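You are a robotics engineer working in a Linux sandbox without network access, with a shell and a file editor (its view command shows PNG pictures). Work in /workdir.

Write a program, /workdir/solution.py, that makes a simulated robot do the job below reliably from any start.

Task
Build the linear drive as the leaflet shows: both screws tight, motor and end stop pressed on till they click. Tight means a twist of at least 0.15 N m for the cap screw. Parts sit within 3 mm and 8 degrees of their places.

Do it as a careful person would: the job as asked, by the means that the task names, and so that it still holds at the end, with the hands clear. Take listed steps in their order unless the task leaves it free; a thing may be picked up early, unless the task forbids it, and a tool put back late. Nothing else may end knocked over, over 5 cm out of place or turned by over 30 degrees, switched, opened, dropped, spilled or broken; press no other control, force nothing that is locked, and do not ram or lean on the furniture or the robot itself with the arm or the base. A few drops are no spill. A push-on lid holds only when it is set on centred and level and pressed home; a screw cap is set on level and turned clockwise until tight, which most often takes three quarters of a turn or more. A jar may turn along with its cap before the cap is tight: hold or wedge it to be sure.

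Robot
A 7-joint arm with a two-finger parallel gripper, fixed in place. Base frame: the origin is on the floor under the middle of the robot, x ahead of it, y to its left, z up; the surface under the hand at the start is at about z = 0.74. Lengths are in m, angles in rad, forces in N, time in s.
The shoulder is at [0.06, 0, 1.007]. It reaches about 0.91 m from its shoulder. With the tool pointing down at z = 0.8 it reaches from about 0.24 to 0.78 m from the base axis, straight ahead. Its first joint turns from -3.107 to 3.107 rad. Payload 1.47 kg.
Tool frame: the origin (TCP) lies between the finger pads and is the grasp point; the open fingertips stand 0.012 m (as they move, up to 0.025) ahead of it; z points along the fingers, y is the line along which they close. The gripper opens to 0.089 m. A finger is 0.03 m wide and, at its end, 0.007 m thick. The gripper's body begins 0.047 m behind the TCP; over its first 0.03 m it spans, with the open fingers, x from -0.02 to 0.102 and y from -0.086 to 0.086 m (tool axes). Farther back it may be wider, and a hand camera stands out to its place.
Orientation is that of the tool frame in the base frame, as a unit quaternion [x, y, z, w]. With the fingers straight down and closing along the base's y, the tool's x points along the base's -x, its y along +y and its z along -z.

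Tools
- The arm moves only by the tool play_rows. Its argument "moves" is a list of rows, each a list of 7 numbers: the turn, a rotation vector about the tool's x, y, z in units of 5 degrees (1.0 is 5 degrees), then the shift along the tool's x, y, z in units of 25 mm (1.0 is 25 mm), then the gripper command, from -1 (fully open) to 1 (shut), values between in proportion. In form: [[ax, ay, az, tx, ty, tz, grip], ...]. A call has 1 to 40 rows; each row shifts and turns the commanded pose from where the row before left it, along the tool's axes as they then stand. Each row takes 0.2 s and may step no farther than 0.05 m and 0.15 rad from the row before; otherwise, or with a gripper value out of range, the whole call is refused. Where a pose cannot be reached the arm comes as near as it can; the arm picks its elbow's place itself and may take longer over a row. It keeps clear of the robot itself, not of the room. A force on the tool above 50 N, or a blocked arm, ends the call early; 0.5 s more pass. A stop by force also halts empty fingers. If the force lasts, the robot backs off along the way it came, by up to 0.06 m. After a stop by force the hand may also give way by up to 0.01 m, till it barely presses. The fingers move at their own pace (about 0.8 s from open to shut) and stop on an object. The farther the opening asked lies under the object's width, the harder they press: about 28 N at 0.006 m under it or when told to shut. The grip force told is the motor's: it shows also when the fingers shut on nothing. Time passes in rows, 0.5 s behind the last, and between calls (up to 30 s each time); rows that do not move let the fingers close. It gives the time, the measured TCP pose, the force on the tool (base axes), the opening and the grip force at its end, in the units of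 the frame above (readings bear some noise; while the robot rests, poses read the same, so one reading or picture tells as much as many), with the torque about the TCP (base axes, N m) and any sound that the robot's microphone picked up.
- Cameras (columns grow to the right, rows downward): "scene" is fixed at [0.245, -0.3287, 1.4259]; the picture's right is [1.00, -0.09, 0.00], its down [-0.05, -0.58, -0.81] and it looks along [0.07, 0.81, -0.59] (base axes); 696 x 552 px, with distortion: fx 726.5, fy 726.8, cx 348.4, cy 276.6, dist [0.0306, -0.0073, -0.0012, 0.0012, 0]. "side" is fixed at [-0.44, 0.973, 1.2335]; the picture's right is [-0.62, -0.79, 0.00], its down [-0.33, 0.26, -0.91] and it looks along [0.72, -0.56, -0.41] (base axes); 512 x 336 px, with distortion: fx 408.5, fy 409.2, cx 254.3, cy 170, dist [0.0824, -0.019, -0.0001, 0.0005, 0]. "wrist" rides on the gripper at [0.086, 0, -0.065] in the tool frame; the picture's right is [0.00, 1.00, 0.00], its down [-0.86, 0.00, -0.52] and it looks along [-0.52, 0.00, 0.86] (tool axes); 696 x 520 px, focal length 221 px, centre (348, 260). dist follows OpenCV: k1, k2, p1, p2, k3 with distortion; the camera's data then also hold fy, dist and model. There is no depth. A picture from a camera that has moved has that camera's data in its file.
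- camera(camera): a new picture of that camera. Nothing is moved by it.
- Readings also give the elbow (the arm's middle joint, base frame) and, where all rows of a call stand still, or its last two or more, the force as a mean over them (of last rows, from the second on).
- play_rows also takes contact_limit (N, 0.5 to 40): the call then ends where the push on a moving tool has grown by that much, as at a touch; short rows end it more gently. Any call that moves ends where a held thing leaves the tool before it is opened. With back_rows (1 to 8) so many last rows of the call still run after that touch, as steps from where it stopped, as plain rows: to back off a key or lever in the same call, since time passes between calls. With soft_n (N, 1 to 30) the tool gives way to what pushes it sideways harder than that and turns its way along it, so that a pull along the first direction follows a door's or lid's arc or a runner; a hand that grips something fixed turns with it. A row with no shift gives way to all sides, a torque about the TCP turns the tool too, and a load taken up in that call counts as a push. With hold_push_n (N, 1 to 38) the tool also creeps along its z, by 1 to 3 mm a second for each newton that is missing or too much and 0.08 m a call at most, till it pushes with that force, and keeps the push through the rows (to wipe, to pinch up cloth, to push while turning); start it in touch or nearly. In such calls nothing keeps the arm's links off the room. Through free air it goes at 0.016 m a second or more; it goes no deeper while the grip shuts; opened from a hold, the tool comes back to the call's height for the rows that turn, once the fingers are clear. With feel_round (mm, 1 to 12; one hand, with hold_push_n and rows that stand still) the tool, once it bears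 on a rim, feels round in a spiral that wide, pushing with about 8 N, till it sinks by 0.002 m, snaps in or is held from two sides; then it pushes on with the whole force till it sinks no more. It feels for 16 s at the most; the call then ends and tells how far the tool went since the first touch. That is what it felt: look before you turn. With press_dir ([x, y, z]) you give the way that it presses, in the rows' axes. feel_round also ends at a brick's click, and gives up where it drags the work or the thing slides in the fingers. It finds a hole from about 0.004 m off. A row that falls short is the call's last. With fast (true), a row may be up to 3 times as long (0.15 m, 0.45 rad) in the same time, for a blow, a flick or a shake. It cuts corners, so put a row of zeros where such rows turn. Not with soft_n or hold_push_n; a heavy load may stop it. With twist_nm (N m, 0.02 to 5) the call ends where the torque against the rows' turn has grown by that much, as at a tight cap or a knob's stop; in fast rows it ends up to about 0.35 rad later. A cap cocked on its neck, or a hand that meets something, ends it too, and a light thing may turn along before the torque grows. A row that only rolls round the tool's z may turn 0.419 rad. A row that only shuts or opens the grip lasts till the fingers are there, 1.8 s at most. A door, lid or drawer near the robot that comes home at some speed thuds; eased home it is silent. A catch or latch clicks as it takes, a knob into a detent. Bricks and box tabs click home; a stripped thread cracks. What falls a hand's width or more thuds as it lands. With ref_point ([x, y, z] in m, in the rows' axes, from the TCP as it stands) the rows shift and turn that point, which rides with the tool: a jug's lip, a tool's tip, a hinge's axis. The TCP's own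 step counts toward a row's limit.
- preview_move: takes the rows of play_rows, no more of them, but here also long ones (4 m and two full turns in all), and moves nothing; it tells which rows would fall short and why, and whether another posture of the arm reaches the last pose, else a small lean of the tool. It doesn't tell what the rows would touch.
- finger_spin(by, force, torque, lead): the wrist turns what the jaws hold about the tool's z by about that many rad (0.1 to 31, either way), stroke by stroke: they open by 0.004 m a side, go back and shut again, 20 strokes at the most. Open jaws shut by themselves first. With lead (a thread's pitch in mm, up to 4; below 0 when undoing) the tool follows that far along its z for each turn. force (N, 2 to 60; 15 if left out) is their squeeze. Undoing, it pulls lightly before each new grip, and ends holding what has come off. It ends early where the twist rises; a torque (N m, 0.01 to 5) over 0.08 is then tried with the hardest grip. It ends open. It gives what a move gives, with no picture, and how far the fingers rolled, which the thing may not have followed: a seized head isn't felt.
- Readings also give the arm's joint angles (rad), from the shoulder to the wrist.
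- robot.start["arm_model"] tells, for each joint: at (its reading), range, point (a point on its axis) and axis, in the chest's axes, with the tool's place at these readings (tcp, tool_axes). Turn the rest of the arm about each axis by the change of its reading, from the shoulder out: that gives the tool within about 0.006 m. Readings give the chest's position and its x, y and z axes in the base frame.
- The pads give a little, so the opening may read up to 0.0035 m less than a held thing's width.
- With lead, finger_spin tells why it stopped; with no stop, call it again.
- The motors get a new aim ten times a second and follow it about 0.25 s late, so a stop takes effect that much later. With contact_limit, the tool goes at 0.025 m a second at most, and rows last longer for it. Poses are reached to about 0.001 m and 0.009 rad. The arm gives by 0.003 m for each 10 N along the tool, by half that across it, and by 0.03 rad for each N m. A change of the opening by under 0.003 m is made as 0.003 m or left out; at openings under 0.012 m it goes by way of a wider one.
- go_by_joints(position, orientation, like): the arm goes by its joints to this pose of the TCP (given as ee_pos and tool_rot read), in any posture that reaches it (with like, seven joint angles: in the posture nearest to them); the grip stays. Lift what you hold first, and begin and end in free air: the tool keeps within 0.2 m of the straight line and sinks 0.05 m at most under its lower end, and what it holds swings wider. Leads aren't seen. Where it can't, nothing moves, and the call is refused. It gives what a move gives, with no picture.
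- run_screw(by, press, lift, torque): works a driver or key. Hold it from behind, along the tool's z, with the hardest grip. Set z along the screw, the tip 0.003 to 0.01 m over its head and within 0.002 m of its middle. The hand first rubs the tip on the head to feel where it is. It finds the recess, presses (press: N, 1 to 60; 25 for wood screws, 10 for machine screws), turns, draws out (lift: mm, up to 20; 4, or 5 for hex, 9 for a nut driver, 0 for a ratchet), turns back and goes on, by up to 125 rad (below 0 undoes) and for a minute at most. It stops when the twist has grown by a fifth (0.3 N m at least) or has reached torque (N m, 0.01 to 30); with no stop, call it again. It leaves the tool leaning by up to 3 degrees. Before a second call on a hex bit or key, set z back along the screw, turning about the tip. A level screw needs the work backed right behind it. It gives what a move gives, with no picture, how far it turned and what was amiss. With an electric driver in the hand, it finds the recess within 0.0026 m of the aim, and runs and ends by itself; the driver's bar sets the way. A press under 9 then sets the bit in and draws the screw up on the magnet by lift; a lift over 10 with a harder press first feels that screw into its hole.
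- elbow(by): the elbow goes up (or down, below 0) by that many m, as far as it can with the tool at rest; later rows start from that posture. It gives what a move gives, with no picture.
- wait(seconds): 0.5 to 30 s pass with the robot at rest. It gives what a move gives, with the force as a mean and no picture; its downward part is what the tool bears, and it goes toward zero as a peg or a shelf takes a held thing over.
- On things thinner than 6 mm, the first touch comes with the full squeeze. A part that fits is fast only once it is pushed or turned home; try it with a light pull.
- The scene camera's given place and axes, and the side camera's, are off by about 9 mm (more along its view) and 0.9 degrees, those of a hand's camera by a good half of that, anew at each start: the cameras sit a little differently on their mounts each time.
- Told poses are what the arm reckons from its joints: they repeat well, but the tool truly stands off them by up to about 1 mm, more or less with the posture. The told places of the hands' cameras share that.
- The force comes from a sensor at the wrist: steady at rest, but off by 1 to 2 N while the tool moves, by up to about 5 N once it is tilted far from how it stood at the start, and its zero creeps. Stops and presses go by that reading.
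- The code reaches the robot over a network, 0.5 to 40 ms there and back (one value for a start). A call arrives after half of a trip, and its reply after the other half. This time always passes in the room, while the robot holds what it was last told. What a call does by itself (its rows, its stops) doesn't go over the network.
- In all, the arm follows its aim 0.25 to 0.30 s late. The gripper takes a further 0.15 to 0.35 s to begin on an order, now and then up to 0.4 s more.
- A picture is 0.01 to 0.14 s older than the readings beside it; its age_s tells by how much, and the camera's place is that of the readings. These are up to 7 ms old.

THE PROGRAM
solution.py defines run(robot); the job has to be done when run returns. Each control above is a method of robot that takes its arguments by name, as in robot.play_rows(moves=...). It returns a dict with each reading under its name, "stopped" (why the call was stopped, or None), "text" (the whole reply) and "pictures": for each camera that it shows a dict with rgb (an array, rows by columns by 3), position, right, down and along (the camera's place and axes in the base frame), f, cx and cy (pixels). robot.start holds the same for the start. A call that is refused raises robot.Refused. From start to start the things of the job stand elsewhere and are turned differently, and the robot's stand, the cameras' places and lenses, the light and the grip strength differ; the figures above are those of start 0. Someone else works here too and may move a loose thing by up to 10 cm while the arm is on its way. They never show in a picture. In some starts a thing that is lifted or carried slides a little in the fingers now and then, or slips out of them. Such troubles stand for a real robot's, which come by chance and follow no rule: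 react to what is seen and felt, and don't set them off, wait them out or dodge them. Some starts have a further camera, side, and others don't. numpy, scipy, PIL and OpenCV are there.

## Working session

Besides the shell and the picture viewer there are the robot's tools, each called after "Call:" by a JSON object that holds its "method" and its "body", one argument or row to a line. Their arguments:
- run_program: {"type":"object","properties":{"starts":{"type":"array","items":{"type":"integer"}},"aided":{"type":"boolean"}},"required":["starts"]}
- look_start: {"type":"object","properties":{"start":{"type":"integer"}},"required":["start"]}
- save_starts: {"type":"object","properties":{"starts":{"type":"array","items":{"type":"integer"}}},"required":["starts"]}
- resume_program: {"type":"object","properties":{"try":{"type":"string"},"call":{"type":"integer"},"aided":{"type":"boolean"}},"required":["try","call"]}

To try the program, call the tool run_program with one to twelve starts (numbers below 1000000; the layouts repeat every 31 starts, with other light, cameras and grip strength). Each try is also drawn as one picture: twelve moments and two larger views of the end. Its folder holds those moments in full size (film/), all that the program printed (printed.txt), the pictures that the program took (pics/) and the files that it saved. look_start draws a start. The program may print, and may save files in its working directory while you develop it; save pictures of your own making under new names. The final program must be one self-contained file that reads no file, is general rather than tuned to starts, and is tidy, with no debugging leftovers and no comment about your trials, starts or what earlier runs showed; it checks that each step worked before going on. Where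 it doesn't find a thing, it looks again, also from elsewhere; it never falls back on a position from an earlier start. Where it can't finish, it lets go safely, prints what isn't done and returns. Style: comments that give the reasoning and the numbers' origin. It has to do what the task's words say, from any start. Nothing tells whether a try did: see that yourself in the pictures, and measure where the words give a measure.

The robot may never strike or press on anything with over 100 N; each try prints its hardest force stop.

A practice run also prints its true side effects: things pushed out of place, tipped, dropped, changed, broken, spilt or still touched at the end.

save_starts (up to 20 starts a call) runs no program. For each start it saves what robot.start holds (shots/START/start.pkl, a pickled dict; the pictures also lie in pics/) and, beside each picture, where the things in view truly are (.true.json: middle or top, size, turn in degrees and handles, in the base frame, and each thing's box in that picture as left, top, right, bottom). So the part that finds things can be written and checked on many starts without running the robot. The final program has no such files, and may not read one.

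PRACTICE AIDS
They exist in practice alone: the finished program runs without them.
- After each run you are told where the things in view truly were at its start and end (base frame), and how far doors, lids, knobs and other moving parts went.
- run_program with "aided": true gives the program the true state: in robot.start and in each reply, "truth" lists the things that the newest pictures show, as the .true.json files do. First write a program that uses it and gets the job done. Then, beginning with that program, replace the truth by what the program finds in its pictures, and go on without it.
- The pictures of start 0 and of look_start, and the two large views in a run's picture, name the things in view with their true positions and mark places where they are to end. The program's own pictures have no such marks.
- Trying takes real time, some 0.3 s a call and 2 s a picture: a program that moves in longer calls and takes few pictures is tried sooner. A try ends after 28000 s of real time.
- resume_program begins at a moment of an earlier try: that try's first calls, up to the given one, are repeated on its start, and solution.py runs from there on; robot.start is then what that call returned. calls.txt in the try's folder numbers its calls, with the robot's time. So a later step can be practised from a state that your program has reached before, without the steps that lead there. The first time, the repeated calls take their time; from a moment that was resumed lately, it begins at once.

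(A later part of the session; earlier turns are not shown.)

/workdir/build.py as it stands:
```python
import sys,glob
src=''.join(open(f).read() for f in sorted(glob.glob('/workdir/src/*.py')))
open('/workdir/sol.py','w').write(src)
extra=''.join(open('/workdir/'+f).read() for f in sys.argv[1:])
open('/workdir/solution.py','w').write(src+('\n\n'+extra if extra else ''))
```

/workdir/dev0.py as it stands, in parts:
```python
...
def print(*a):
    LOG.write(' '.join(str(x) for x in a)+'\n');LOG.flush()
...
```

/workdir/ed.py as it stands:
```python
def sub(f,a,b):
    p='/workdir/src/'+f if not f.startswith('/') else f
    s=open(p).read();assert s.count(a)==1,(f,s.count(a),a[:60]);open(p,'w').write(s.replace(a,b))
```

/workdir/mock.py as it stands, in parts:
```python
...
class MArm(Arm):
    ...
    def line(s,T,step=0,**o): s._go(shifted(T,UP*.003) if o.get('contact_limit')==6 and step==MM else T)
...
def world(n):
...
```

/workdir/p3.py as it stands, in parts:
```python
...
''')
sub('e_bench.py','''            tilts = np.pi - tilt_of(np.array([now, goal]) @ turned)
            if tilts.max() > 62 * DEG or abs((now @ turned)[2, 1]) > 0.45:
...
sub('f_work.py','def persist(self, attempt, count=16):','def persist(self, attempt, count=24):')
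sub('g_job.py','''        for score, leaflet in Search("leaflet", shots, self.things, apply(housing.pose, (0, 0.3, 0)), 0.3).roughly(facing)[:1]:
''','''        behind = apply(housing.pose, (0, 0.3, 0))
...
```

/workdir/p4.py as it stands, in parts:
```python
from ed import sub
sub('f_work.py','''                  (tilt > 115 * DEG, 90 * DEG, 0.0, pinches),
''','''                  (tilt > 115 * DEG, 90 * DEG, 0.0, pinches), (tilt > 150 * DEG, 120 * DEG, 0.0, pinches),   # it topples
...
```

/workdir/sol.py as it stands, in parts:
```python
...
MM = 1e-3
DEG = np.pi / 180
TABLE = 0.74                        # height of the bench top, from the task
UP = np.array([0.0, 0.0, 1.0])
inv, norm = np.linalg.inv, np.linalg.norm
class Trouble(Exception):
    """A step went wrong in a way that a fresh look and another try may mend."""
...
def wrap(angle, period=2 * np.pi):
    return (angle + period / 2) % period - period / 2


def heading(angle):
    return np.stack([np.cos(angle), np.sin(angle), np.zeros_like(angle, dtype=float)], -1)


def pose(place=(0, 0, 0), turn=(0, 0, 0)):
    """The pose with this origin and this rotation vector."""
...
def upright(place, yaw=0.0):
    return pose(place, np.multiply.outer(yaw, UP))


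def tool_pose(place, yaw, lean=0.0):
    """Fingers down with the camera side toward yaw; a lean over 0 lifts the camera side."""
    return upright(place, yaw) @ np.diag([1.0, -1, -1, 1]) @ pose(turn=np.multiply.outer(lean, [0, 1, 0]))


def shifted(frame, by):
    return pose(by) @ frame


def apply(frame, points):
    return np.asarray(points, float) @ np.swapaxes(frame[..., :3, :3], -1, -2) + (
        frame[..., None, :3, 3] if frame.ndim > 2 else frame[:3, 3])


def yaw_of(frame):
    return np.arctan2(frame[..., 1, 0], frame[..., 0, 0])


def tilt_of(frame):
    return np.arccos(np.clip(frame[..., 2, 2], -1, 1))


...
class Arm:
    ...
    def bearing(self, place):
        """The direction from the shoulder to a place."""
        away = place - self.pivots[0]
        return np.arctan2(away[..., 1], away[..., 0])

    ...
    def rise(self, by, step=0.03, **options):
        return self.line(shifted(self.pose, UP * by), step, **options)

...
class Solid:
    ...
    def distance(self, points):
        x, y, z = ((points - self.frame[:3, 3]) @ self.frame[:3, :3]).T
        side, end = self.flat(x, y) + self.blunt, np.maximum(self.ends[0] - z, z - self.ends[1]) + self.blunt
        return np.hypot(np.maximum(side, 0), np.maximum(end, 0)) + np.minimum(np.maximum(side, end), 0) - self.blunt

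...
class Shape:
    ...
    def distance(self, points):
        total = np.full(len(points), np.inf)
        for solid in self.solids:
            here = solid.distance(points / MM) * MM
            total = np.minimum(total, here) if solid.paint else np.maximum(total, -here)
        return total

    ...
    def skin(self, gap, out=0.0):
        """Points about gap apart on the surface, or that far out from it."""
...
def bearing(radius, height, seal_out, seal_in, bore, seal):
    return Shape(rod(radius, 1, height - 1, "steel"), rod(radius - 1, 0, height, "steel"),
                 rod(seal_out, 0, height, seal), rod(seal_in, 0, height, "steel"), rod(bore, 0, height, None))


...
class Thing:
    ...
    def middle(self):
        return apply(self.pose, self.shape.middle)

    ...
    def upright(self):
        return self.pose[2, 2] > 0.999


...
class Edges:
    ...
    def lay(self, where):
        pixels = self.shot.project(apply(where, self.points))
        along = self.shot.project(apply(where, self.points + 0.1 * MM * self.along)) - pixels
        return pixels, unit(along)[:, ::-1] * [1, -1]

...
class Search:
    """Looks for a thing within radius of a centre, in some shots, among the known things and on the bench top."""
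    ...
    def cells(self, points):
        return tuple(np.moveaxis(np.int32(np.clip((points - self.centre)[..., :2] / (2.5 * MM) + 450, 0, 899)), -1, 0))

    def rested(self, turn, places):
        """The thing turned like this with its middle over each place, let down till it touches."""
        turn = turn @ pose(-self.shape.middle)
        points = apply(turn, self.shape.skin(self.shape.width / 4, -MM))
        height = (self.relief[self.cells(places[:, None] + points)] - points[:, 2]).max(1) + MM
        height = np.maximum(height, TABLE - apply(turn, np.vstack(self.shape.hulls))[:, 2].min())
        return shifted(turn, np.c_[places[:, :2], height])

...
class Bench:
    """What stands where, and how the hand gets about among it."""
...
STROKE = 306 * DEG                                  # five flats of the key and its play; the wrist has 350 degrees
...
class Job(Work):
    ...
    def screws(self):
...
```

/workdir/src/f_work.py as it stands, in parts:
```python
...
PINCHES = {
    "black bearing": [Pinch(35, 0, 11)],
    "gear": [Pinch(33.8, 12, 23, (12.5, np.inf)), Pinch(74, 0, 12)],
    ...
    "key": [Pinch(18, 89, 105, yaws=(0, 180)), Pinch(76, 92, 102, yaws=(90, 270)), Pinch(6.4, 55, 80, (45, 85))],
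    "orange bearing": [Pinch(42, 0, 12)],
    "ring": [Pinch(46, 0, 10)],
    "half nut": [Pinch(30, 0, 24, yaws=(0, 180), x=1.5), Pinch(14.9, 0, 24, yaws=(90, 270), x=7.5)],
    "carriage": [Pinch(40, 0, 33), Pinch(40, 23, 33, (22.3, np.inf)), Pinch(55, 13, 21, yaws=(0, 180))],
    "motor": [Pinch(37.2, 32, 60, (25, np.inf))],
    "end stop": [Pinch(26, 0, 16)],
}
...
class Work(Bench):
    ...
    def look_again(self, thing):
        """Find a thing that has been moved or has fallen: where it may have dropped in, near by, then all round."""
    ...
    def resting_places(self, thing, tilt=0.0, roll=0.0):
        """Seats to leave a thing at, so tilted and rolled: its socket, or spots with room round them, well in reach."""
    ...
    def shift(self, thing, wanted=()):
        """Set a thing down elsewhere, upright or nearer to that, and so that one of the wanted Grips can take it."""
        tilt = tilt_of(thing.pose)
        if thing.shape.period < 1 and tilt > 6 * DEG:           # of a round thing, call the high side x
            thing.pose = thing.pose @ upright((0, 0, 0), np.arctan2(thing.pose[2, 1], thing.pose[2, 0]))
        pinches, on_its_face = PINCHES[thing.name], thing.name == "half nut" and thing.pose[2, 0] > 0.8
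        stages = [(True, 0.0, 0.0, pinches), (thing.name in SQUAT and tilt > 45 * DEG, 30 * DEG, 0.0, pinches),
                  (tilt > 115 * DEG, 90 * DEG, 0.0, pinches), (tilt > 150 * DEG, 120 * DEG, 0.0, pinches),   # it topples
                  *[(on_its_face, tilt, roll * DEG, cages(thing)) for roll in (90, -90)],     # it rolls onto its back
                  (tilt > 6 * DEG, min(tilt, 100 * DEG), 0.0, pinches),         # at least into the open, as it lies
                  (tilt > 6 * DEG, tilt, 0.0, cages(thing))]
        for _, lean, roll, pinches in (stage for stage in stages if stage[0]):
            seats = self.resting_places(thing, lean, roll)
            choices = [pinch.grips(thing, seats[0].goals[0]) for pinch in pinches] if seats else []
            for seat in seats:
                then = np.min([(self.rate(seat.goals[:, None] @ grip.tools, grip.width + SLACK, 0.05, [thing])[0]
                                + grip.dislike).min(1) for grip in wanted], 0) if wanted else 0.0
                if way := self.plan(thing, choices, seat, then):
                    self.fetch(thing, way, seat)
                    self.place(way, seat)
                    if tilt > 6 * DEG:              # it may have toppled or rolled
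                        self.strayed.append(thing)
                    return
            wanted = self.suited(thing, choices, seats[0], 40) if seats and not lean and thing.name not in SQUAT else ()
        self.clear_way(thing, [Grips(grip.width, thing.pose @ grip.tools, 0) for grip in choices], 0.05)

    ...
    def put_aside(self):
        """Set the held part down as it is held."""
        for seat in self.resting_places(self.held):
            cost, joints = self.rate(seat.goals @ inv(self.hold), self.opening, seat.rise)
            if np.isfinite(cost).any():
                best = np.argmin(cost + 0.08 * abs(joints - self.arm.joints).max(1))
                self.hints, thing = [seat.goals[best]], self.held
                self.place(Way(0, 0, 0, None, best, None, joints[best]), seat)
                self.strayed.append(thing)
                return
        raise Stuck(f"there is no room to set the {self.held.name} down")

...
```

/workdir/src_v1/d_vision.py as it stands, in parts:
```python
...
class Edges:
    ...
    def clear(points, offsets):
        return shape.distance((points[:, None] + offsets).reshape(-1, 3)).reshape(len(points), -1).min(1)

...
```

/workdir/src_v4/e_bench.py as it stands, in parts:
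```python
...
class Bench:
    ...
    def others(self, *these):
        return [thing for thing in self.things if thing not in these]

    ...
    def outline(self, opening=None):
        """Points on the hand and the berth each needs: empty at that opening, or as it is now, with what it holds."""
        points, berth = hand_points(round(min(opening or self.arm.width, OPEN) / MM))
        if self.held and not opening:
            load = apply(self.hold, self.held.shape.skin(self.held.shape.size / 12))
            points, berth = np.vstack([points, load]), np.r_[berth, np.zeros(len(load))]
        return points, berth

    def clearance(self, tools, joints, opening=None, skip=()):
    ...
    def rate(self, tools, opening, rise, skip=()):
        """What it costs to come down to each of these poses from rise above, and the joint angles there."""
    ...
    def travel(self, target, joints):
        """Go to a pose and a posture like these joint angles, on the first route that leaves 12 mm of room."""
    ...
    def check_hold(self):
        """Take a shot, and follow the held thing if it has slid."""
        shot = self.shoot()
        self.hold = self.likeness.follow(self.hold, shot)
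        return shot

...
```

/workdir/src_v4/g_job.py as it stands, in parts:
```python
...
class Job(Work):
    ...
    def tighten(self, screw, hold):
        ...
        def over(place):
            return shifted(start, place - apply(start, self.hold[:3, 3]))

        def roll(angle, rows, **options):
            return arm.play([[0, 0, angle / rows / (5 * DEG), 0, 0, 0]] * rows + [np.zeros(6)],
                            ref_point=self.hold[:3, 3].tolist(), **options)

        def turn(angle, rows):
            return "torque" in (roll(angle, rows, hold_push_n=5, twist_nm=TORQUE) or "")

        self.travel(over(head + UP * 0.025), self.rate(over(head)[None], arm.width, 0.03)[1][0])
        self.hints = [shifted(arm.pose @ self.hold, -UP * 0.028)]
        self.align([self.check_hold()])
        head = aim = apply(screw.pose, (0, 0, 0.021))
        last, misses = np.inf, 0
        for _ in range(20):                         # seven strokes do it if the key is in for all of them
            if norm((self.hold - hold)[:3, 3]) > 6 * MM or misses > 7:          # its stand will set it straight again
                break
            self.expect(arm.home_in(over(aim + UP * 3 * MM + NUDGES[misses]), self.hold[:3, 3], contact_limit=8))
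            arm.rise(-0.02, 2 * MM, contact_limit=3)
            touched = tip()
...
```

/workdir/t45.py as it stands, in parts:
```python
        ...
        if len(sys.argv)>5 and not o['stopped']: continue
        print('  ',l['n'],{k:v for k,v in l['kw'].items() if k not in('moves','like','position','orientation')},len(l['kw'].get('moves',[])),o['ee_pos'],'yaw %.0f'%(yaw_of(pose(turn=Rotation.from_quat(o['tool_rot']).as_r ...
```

```bash
cd /workdir && cat > p5.py <<'EOF'
from ed import sub
sub('e_bench.py','''            load = apply(self.hold, self.held.shape.skin(self.held.shape.size / 12))
''','''            load = apply(self.hold, self.held.shape.skin(self.held.shape.size / 12))
            if self.held.name == "key":             # its handle is held so deep that it can slide far and yet stay
                load = np.vstack([load, load + (0, 0, 0.018)])
''')
sub('f_work.py','''        """Set the held part down as it is held."""
''','''        """Set the held part down as it is held. It may be caught on something, so it is first drawn straight up."""
        self.arm.rise(0.03, 0.01, contact_limit=10)
        self.check_hold()
''')
sub('g_job.py','''        self.travel(over(head + UP * 0.025), self.rate(over(head)[None], arm.width, 0.03)[1][0])
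        self.hints = [shifted(arm.pose @ self.hold, -UP * 0.028)]
''','''        self.travel(over(head + UP * 0.032), self.rate(over(head)[None], arm.width, 0.03)[1][0])
        self.hints = [shifted(arm.pose @ self.hold, -UP * 0.035)]
''')
sub('f_work.py','''                  (tilt > 115 * DEG, 90 * DEG, 0.0, pinches), (tilt > 150 * DEG, 120 * DEG, 0.0, pinches),   # it topples
''','''                  (tilt > 115 * DEG, 90 * DEG, 0.0, pinches),
                  (tilt > 150 * DEG, 120 * DEG, 0.0, pinches),                  # from there it topples onto its side
''')
EOF
python p5.py; python build.py; cat > t50.py <<'EOF'
# parts that fell on or by the half-built assembly
from mock import *
ORDER=['black bearing','gear','pinion','spindle','cover','screw','screw','orange bearing','ring','half nut','half nut','carriage','motor','end stop']
PL={'black bearing':[(-20,0,11,0)],'gear':[(-20,0,22,0)],'pinion':[(32.5,0,22,0)],'spindle':[(-20,0,12,0)],'cover':[(0,0,46.7,0)],'screw':[(57.3,36.9,46,0),(-57.3,-36.9,46,0)],'orange bearing':[(-20,0,56,0)],'ring':[(-20,0,68,0)],'half nut':[(-20,4,78,90),(-20,-2,78,-90)],'carriage':[(-20,0,78,0)],'motor':[(32.5,0,37,0)]}
ST={'black bearing':[(0,0)],'orange bearing':[(0,0)],'ring':[(0,0)],'gear':[(0,0)],'pinion':[(0,0),(180,0),(90,0)],'screw':[(0,0),(75,0),(180,0)],'half nut':[(0,0),(180,0),(90,0),(90,180)],'carriage':[(0,0),(180,0),(90,0)],'motor':[(90,0)],'end stop':[(0,0),(90,0),(180,0)],'key':[(90,90)],'spindle':[(90,0)]}
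rng=np.random.default_rng(int(sys.argv[1]))
for name in sys.argv[2].split(','):
 for tl,spin in ST[name]:
  for k in range(int(sys.argv[3])):
    n=int(rng.integers(31));j=world(n);H=j.housing.pose;pl={a:list(b) for a,b in PL.items()}
    for o in ORDER[:ORDER.index(name if name!='key' else 'orange bearing')]:
        t=[x for x in j.things if x.name==o and not x.fixed][0];x,y,z,a=pl[o].pop(0);t.pose=H@upright(np.array([x,y,z])*MM,a*DEG);t.fixed=True;j.built.append(t)
    t=[x for x in j.things if x.name==name][0];S=Search(name,[],j.others(t),j.housing.middle,0)
    for _ in range(5000):
        loc=np.array([rng.uniform(-.12,.12),rng.uniform(-.09,.09),0]);p=apply(H,loc);yaw=rng.uniform(0,6.28)
        t.pose=S.rested(upright((0,0,0),yaw)@pose(turn=(0,tl*DEG,0))@upright((0,0,0),spin*DEG),p[None])[0]
        under=S.relief[S.cells(t.middle+.003*heading(np.arange(4)*np.pi/2))].min()
        if distance(j.others(t),apply(t.pose,t.shape.skin(.003)),.2).min()>-.0005 and t.bottom-under<.002: break
    b=t.bottom;t0=time.time();out=[];sol.print=lambda *a:out.append('['+a[0][14:]+']');ok=0
    try:
        for i in range(6):
            j.shift(t)
            if name=='half nut' and abs(t.pose[2,1])>.9: t.pose=t.pose@upright((0,0,0),np.pi/2*np.sign(-t.pose[2,1]));t.pose=shifted(t.pose,UP*(TABLE-t.bottom))
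            if t in j.strayed: j.look_again(t)
            if norm(t.middle[:2]-p[:2])>.02: ok=1;break
    except (Trouble,Stuck) as e: out.append(str(e))
    print('ok  ' if ok else 'FAIL',name,tl,spin,'L%d'%n,(loc[:2]*1e3).round(),'z%.0f'%(b*1e3-740),'yaw %.0f'%(wrap(yaw-yaw_of(H))/DEG),*j.out,*out,'%.0fs'%(time.time()-t0),flush=True)
EOF
export OMP_NUM_THREADS=1 OPENBLAS_NUM_THREADS=1; (timeout 560 python t50.py 1 "half nut,ring,orange bearing,end stop" 4 > mc1.txt 2>&1 &) ; timeout 560 python t50.py 2 "screw,carriage,pinion,black bearing,motor" 4 > mc2.txt 2>&1; cat mc1.txt mc2.txt | cut -c1-160
```

```text
ok   half nut 0 0 L14 [-4. 87.] z0 yaw 31 >half:0.5 8s
ok   half nut 0 0 L15 [-81.  85.] z0 yaw -129 >half:0.6 5s
ok   half nut 0 0 L9 [100. -83.] z0 yaw -125 >half:0.9 5s
ok   half nut 0 0 L3 [-10. -79.] z0 yaw -84 >half:2.6 4s
ok   half nut 180 0 L23 [ 22. -43.] z52 yaw -13 >half:3.3 7s
ok   half nut 180 0 L26 [ 69. -56.] z17 yaw -26 >half:0.8 11s
ok   half nut 180 0 L11 [-118.   26.] z0 yaw -56 >half:3.5 2s
ok   half nut 180 0 L5 [-19.  16.] z78 yaw 54 >half:2.5 14s
FAIL half nut 90 0 L15 [-44.  34.] z52 yaw 109 >half:3.7 there is no free way for the hand 7s
ok   half nut 90 0 L20 [-25. -89.] z0 yaw 139 >half:1.5 12s
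ok   half nut 90 0 L17 [119. -46.] z0 yaw -178 >half:1.0 13s
ok   half nut 90 0 L13 [-72.  88.] z0 yaw -42 >half:3.3 18s
ok   half nut 90 180 L25 [ 34. -21.] z54 yaw -178 >half:0.6 30s
ok   half nut 90 180 L11 [  1. -87.] z0 yaw -137 >half:1.6 2s
ok   half nut 90 180 L18 [-51.  45.] z52 yaw -156 >half:2.6 37s
ok   half nut 90 180 L30 [-47.  90.] z0 yaw 139 >half:0.7 16s
ok   ring 0 0 L7 [-102.   83.] z0 yaw -121 >ring:0.6 15s
ok   ring 0 0 L26 [ 52. -40.] z52 yaw 93 >ring:0.7 9s
ok   ring 0 0 L0 [105. -86.] z0 yaw 87 >ring:0.5 9s
ok   ring 0 0 L1 [-115.  -75.] z0 yaw 123 >ring:0.5 10s
ok   orange bearing 0 0 L11 [-98.  83.] z0 yaw -44 >oran:0.6 13s
ok   orange bearing 0 0 L12 [-81. -86.] z0 yaw 69 >oran:0.4 8s
ok   orange bearing 0 0 L7 [ 29. -45.] z52 yaw -171 >oran:0.7 10s
ok   orange bearing 0 0 L29 [-87.  87.] z0 yaw 91 >oran:0.4 9s
ok   end stop 0 0 L8 [-104.  -76.] z0 yaw 143 >end :0.3 8s
ok   end stop 0 0 L11 [-62.  -1.] z52 yaw -127 >end :3.0 10s
ok   end stop 0 0 L10 [-111.   60.] z0 yaw 64 >end :0.3 11s
ok   end stop 0 0 L14 [112.  34.] z0 yaw -15 >end :0.6 20s
ok   end stop 90 0 L28 [ 27. -45.] z52 yaw 81 >end :2.2 10s
ok   end stop 90 0 L11 [117. -17.] z0 yaw 153 >end :1.3 3s
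ok   end stop 90 0 L2 [ -8. -41.] z52 yaw 148 >end :2.2 15s
ok   end stop 90 0 L25 [107.  83.] z0 yaw -82 >end :6.3 21s
ok   end stop 180 0 L30 [114. -59.] z0 yaw -94 >end :1.4 5s
ok   end stop 180 0 L8 [-111.  -73.] z0 yaw 121 >end :3.1 1s
ok   end stop 180 0 L24 [-95. -19.] z5 yaw 94 >end :5.7 8s
ok   end stop 180 0 L30 [-80.  75.] z0 yaw 102 >end :0.8 10s
ok   screw 0 0 L25 [-48.  57.] z18 yaw 78 >scre:3.0 11s
ok   screw 0 0 L8 [24. 41.] z52 yaw 113 >scre:0.7 12s
ok   screw 0 0 L27 [-54.  28.] z52 yaw -113 >scre:0.9 15s
ok   screw 0 0 L1 [-84. -12.] z5 yaw -74 >scre:2.8 11s
ok   screw 75 0 L29 [32. 84.] z0 yaw -24 >scre:2.0 14s
ok   screw 75 0 L13 [ 3. 70.] z0 yaw -36 >moto:0.2 >scre:2.1 103s
ok   screw 75 0 L30 [-94. -71.] z2 yaw 118 >scre:2.0 18s
ok   screw 75 0 L9 [92. 32.] z5 yaw -9 >scre:1.2 17s
ok   screw 180 0 L18 [-68. -72.] z-0 yaw 59 >scre:0.5 20s
ok   screw 180 0 L19 [ 25. -70.] z-0 yaw 97 >scre:1.3 13s
ok   screw 180 0 L26 [ 2. 84.] z-0 yaw 127 >scre:1.9 21s
ok   screw 180 0 L25 [-49.  77.] z-0 yaw -33 >scre:0.8 11s
ok   carriage 0 0 L2 [-49. -88.] z0 yaw -17 >carr:0.2 12s
ok   carriage 0 0 L0 [-118.  -63.] z0 yaw 121 >carr:0.1 11s
ok   carriage 0 0 L23 [98. 83.] z0 yaw 66 >carr:0.5 21s
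ok   carriage 0 0 L13 [-95. -89.] z0 yaw 11 >carr:0.2 16s
ok   carriage 180 0 L25 [111. -87.] z0 yaw -31 >carr:0.8 10s
ok   carriage 180 0 L20 [ 56. -42.] z52 yaw 49 >carr:3.1 11s
ok   carriage 180 0 L0 [111.  88.] z0 yaw 133 >carr:2.9 27s
ok   carriage 180 0 L27 [-56.  42.] z52 yaw 66 >carr:4.8 23s
ok   carriage 90 0 L27 [-68. -86.] z0 yaw 161 >carr:2.0 21s
ok   carriage 90 0 L8 [-73. -88.] z0 yaw 11 >carr:3.6 29s
ok   carriage 90 0 L4 [119.  11.] z0 yaw 116 >carr:3.7 26s
ok   carriage 90 0 L7 [-114.  -81.] z0 yaw -79 >carr:1.0 4s
ok   pinion 0 0 L12 [-14. -81.] z0 yaw -83 >pini:0.4 11s
ok   pinion 0 0 L27 [-114.  -75.] z0 yaw -168 >pini:0.4 10s
ok   pinion 0 0 L28 [ 18. -28.] z47 yaw -61 >pini:0.4 13s
ok   pinion 0 0 L3 [-110.  -87.] z0 yaw 6 >pini:0.4 10s
ok   pinion 180 0 L1 [-78.  76.] z0 yaw -169 >pini:1.0 8s
ok   pinion 180 0 L27 [92. 20.] z5 yaw 21 >pini:1.0 17s
ok   pinion 180 0 L19 [ 17. -89.] z0 yaw 6 >pini:1.2 10s
```

```bash
cd /workdir && cat > t51.py <<'EOF'
from mock import *
exec(open('t50.py').read().split('rng=')[0].split('\n',2)[2])
name='half nut';j=world(15);H=j.housing.pose;pl={a:list(b) for a,b in PL.items()}
for o in ORDER[:ORDER.index(name)]:
    t=[x for x in j.things if x.name==o and not x.fixed][0];x,y,z,a=pl[o].pop(0);t.pose=H@upright(np.array([x,y,z])*MM,a*DEG);t.fixed=True;j.built.append(t)
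t=[x for x in j.things if x.name==name][0];S=Search(name,[],j.others(t),j.housing.middle,0)
t.pose=S.rested(upright((0,0,0),yaw_of(H)+109*DEG)@pose(turn=(0,90*DEG,0)),apply(H,(-.044,.034,0))[None])[0]
h0=Bench.hops;R=[]
def hops(s,chain,joints):
    r=h0(s,chain,joints);R.append((round(r[1]*1e3,1),r[0] is None));return r
Bench.hops=hops
t0=Bench.travel
def tr(s,T,q):
    R.clear();print('travel held',s.held and s.held.name,'from',s.arm.pose[:3,3],s.arm.pose[:3,2],s.arm.joints.round(2),'to',T[:3,3],T[:3,2],q.round(2))
    try: t0(s,T,q)
    except Trouble: print(collections.Counter(R).most_common(8));raise
Bench.travel=tr
j.shift(t)
EOF
python t51.py 2>&1 | tail -12 | cut -c1-300
```

```text
  File "/workdir/mock.py", line 25, in pick
    s.out.append('%s%s:%.1f'%('>' if s.sh else '',t.name[:4],way.cost));s.arm.next=way.width;Job.pick(s,t,way);s.arm.next=0
                                                                                             ~~~~~~~~^^^^^^^^^
  File "/workdir/sol.py", line 1232, in pick
    self.travel(shifted(thing.pose @ way.tool, UP * 0.05), way.take)
    ~~~~~~~~~~~^^^^^^^^^^^^^^^^^^^^^^^^^^^^^^^^^^^^^^^^^^^^^^^^^^^^^
  File "/workdir/t51.py", line 15, in tr
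    try: t0(s,T,q)
         ~~^^^^^^^
  File "/workdir/sol.py", line 1174, in travel
    raise Trouble("there is no free way for the hand")
sol.Trouble: there is no free way for the hand
```

```bash
cd /workdir && python t51.py 2>&1 | head -4 | cut -c1-400
```

```text
travel held None from [0.178 0.317 1.022] [ 0.  0. -1.] [ 1.18 -0.48  0.02  2.34  0.01  1.29 -1.94] to [0.37  0.504 0.872] [-0.168 -0.344 -0.924] [ 1.03  0.95 -0.    1.   -0.03  1.58 -0.08]
[((-1000.0, True), 12), ((np.float64(-2.5), False), 4), ((np.float64(-11.3), False), 4), ((np.float64(-7.6), False), 4), ((np.float64(-8.2), False), 3), ((np.float64(-9.9), False), 2), ((np.float64(-3.2), False), 2), ((np.float64(-4.3), False), 2)]
Traceback (most recent call last):
  File "/workdir/t51.py", line 18, in <module>
```

```bash
cd /workdir && cat > p6.py <<'EOF'
from ed import sub
sub('f_work.py','''        """Set the held part down as it is held. It may be caught on something, so it is first drawn straight up."""
''','''        """Set the held part down, upright or as it lay. It may be caught somewhere, so it is first drawn up."""
''')
sub('f_work.py','''        for seat in self.resting_places(self.held):
            cost, joints''','''        for seat in self.resting_places(self.held) + self.resting_places(self.held, tilt_of(self.held.pose) + 1e-6):
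            cost, joints''')
EOF
python p6.py; python build.py; cat > t52.py <<'EOF'
from mock import *
import time
for n in eval(sys.argv[1]):
    j=world(n);H=j.housing.pose;t0=time.time()
    for o,(x,y,z) in (('spindle',(-20,0,12)),('cover',(0,0,46.7)),('screw',(57.3,36.9,46)),('screw',(-57.3,-36.9,46))):
        t=[q for q in j.things if q.name==o and not q.fixed][0];t.pose=H@upright(np.array([x,y,z])*MM);t.fixed=True;j.built.append(t)
    R=[]
    def tighten(screw,h):
        head=apply(screw.pose,(0,0,.021));start=tool_pose((0,0,0),j.arm.bearing(head)+STROKE/2);over=lambda p:shifted(start,p-apply(start,j.hold[:3,3]))
        a=j.arm.n;j.travel(over(head+UP*.032),j.rate(over(head)[None],j.arm.width,.03)[1][0]);R.append(j.arm.n-a);j.arm.line(over(head+UP*.003))
        if len(R)==1: raise Trouble('x')
    j.tighten=tighten;sol.print=lambda *a:R.append(a[0][14:])
    try: j.screws()
    except Exception as e: R.append(repr(e))
    print(n,R,'%.0fs'%(time.time()-t0),flush=True)
EOF
export OMP_NUM_THREADS=1 OPENBLAS_NUM_THREADS=1; (timeout 500 python t52.py "range(0,31,2)" > m1.txt 2>&1 &); timeout 500 python t52.py "range(1,31,2)"; sleep 5; cat m1.txt
```

```text
1 [2, 'x.', 5, 4] 12s
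3 [5, 'x.', 2, 4] 9s
5 [2, 'x.', 5, 4] 11s
7 [2, 'x.', 5, 4] 11s
9 [5, 'x.', 2, 4] 9s
11 [5, 'x.', 2, 5] 9s
13 [2, 'x.', 5, 4] 10s
15 [5, 'x.', 2, 4] 9s
17 [2, 'x.', 5, 5] 17s
19 [2, 'x.', 5, 4] 10s
21 [5, 'x.', 2, 5] 11s
23 [2, 'x.', 5, 4] 11s
25 [5, 'x.', 2, 4] 10s
27 [5, 'x.', 2, 4] 10s
29 [5, 'x.', 2, 5] 12s
0 [5, 'x.', 2, 4] 11s
2 [5, 'x.', 2, 4] 9s
4 [2, 'x.', 5, 4] 10s
6 [5, 'x.', 2, 5] 9s
8 [2, 'x.', 5, 4] 10s
10 [2, 'x.', 5, 4] 14s
12 [5, 'x.', 2, 4] 9s
14 [5, 'x.', 2, 4] 13s
16 [5, 'x.', 2, 4] 9s
18 [5, 'x.', 2, 4] 9s
20 [5, 'x.', 2, 4] 8s
22 [5, 'x.', 3, 4] 8s
24 [5, 'x.', 2, 4] 10s
26 [5, 'x.', 2, 4] 9s
28 [5, 'x.', 2, 4] 9s
30 [2, 'x.', 5, 4] 10s
```

```bash
cd /workdir && python build.py dev.py x2.py
```

```text
(no output)
```

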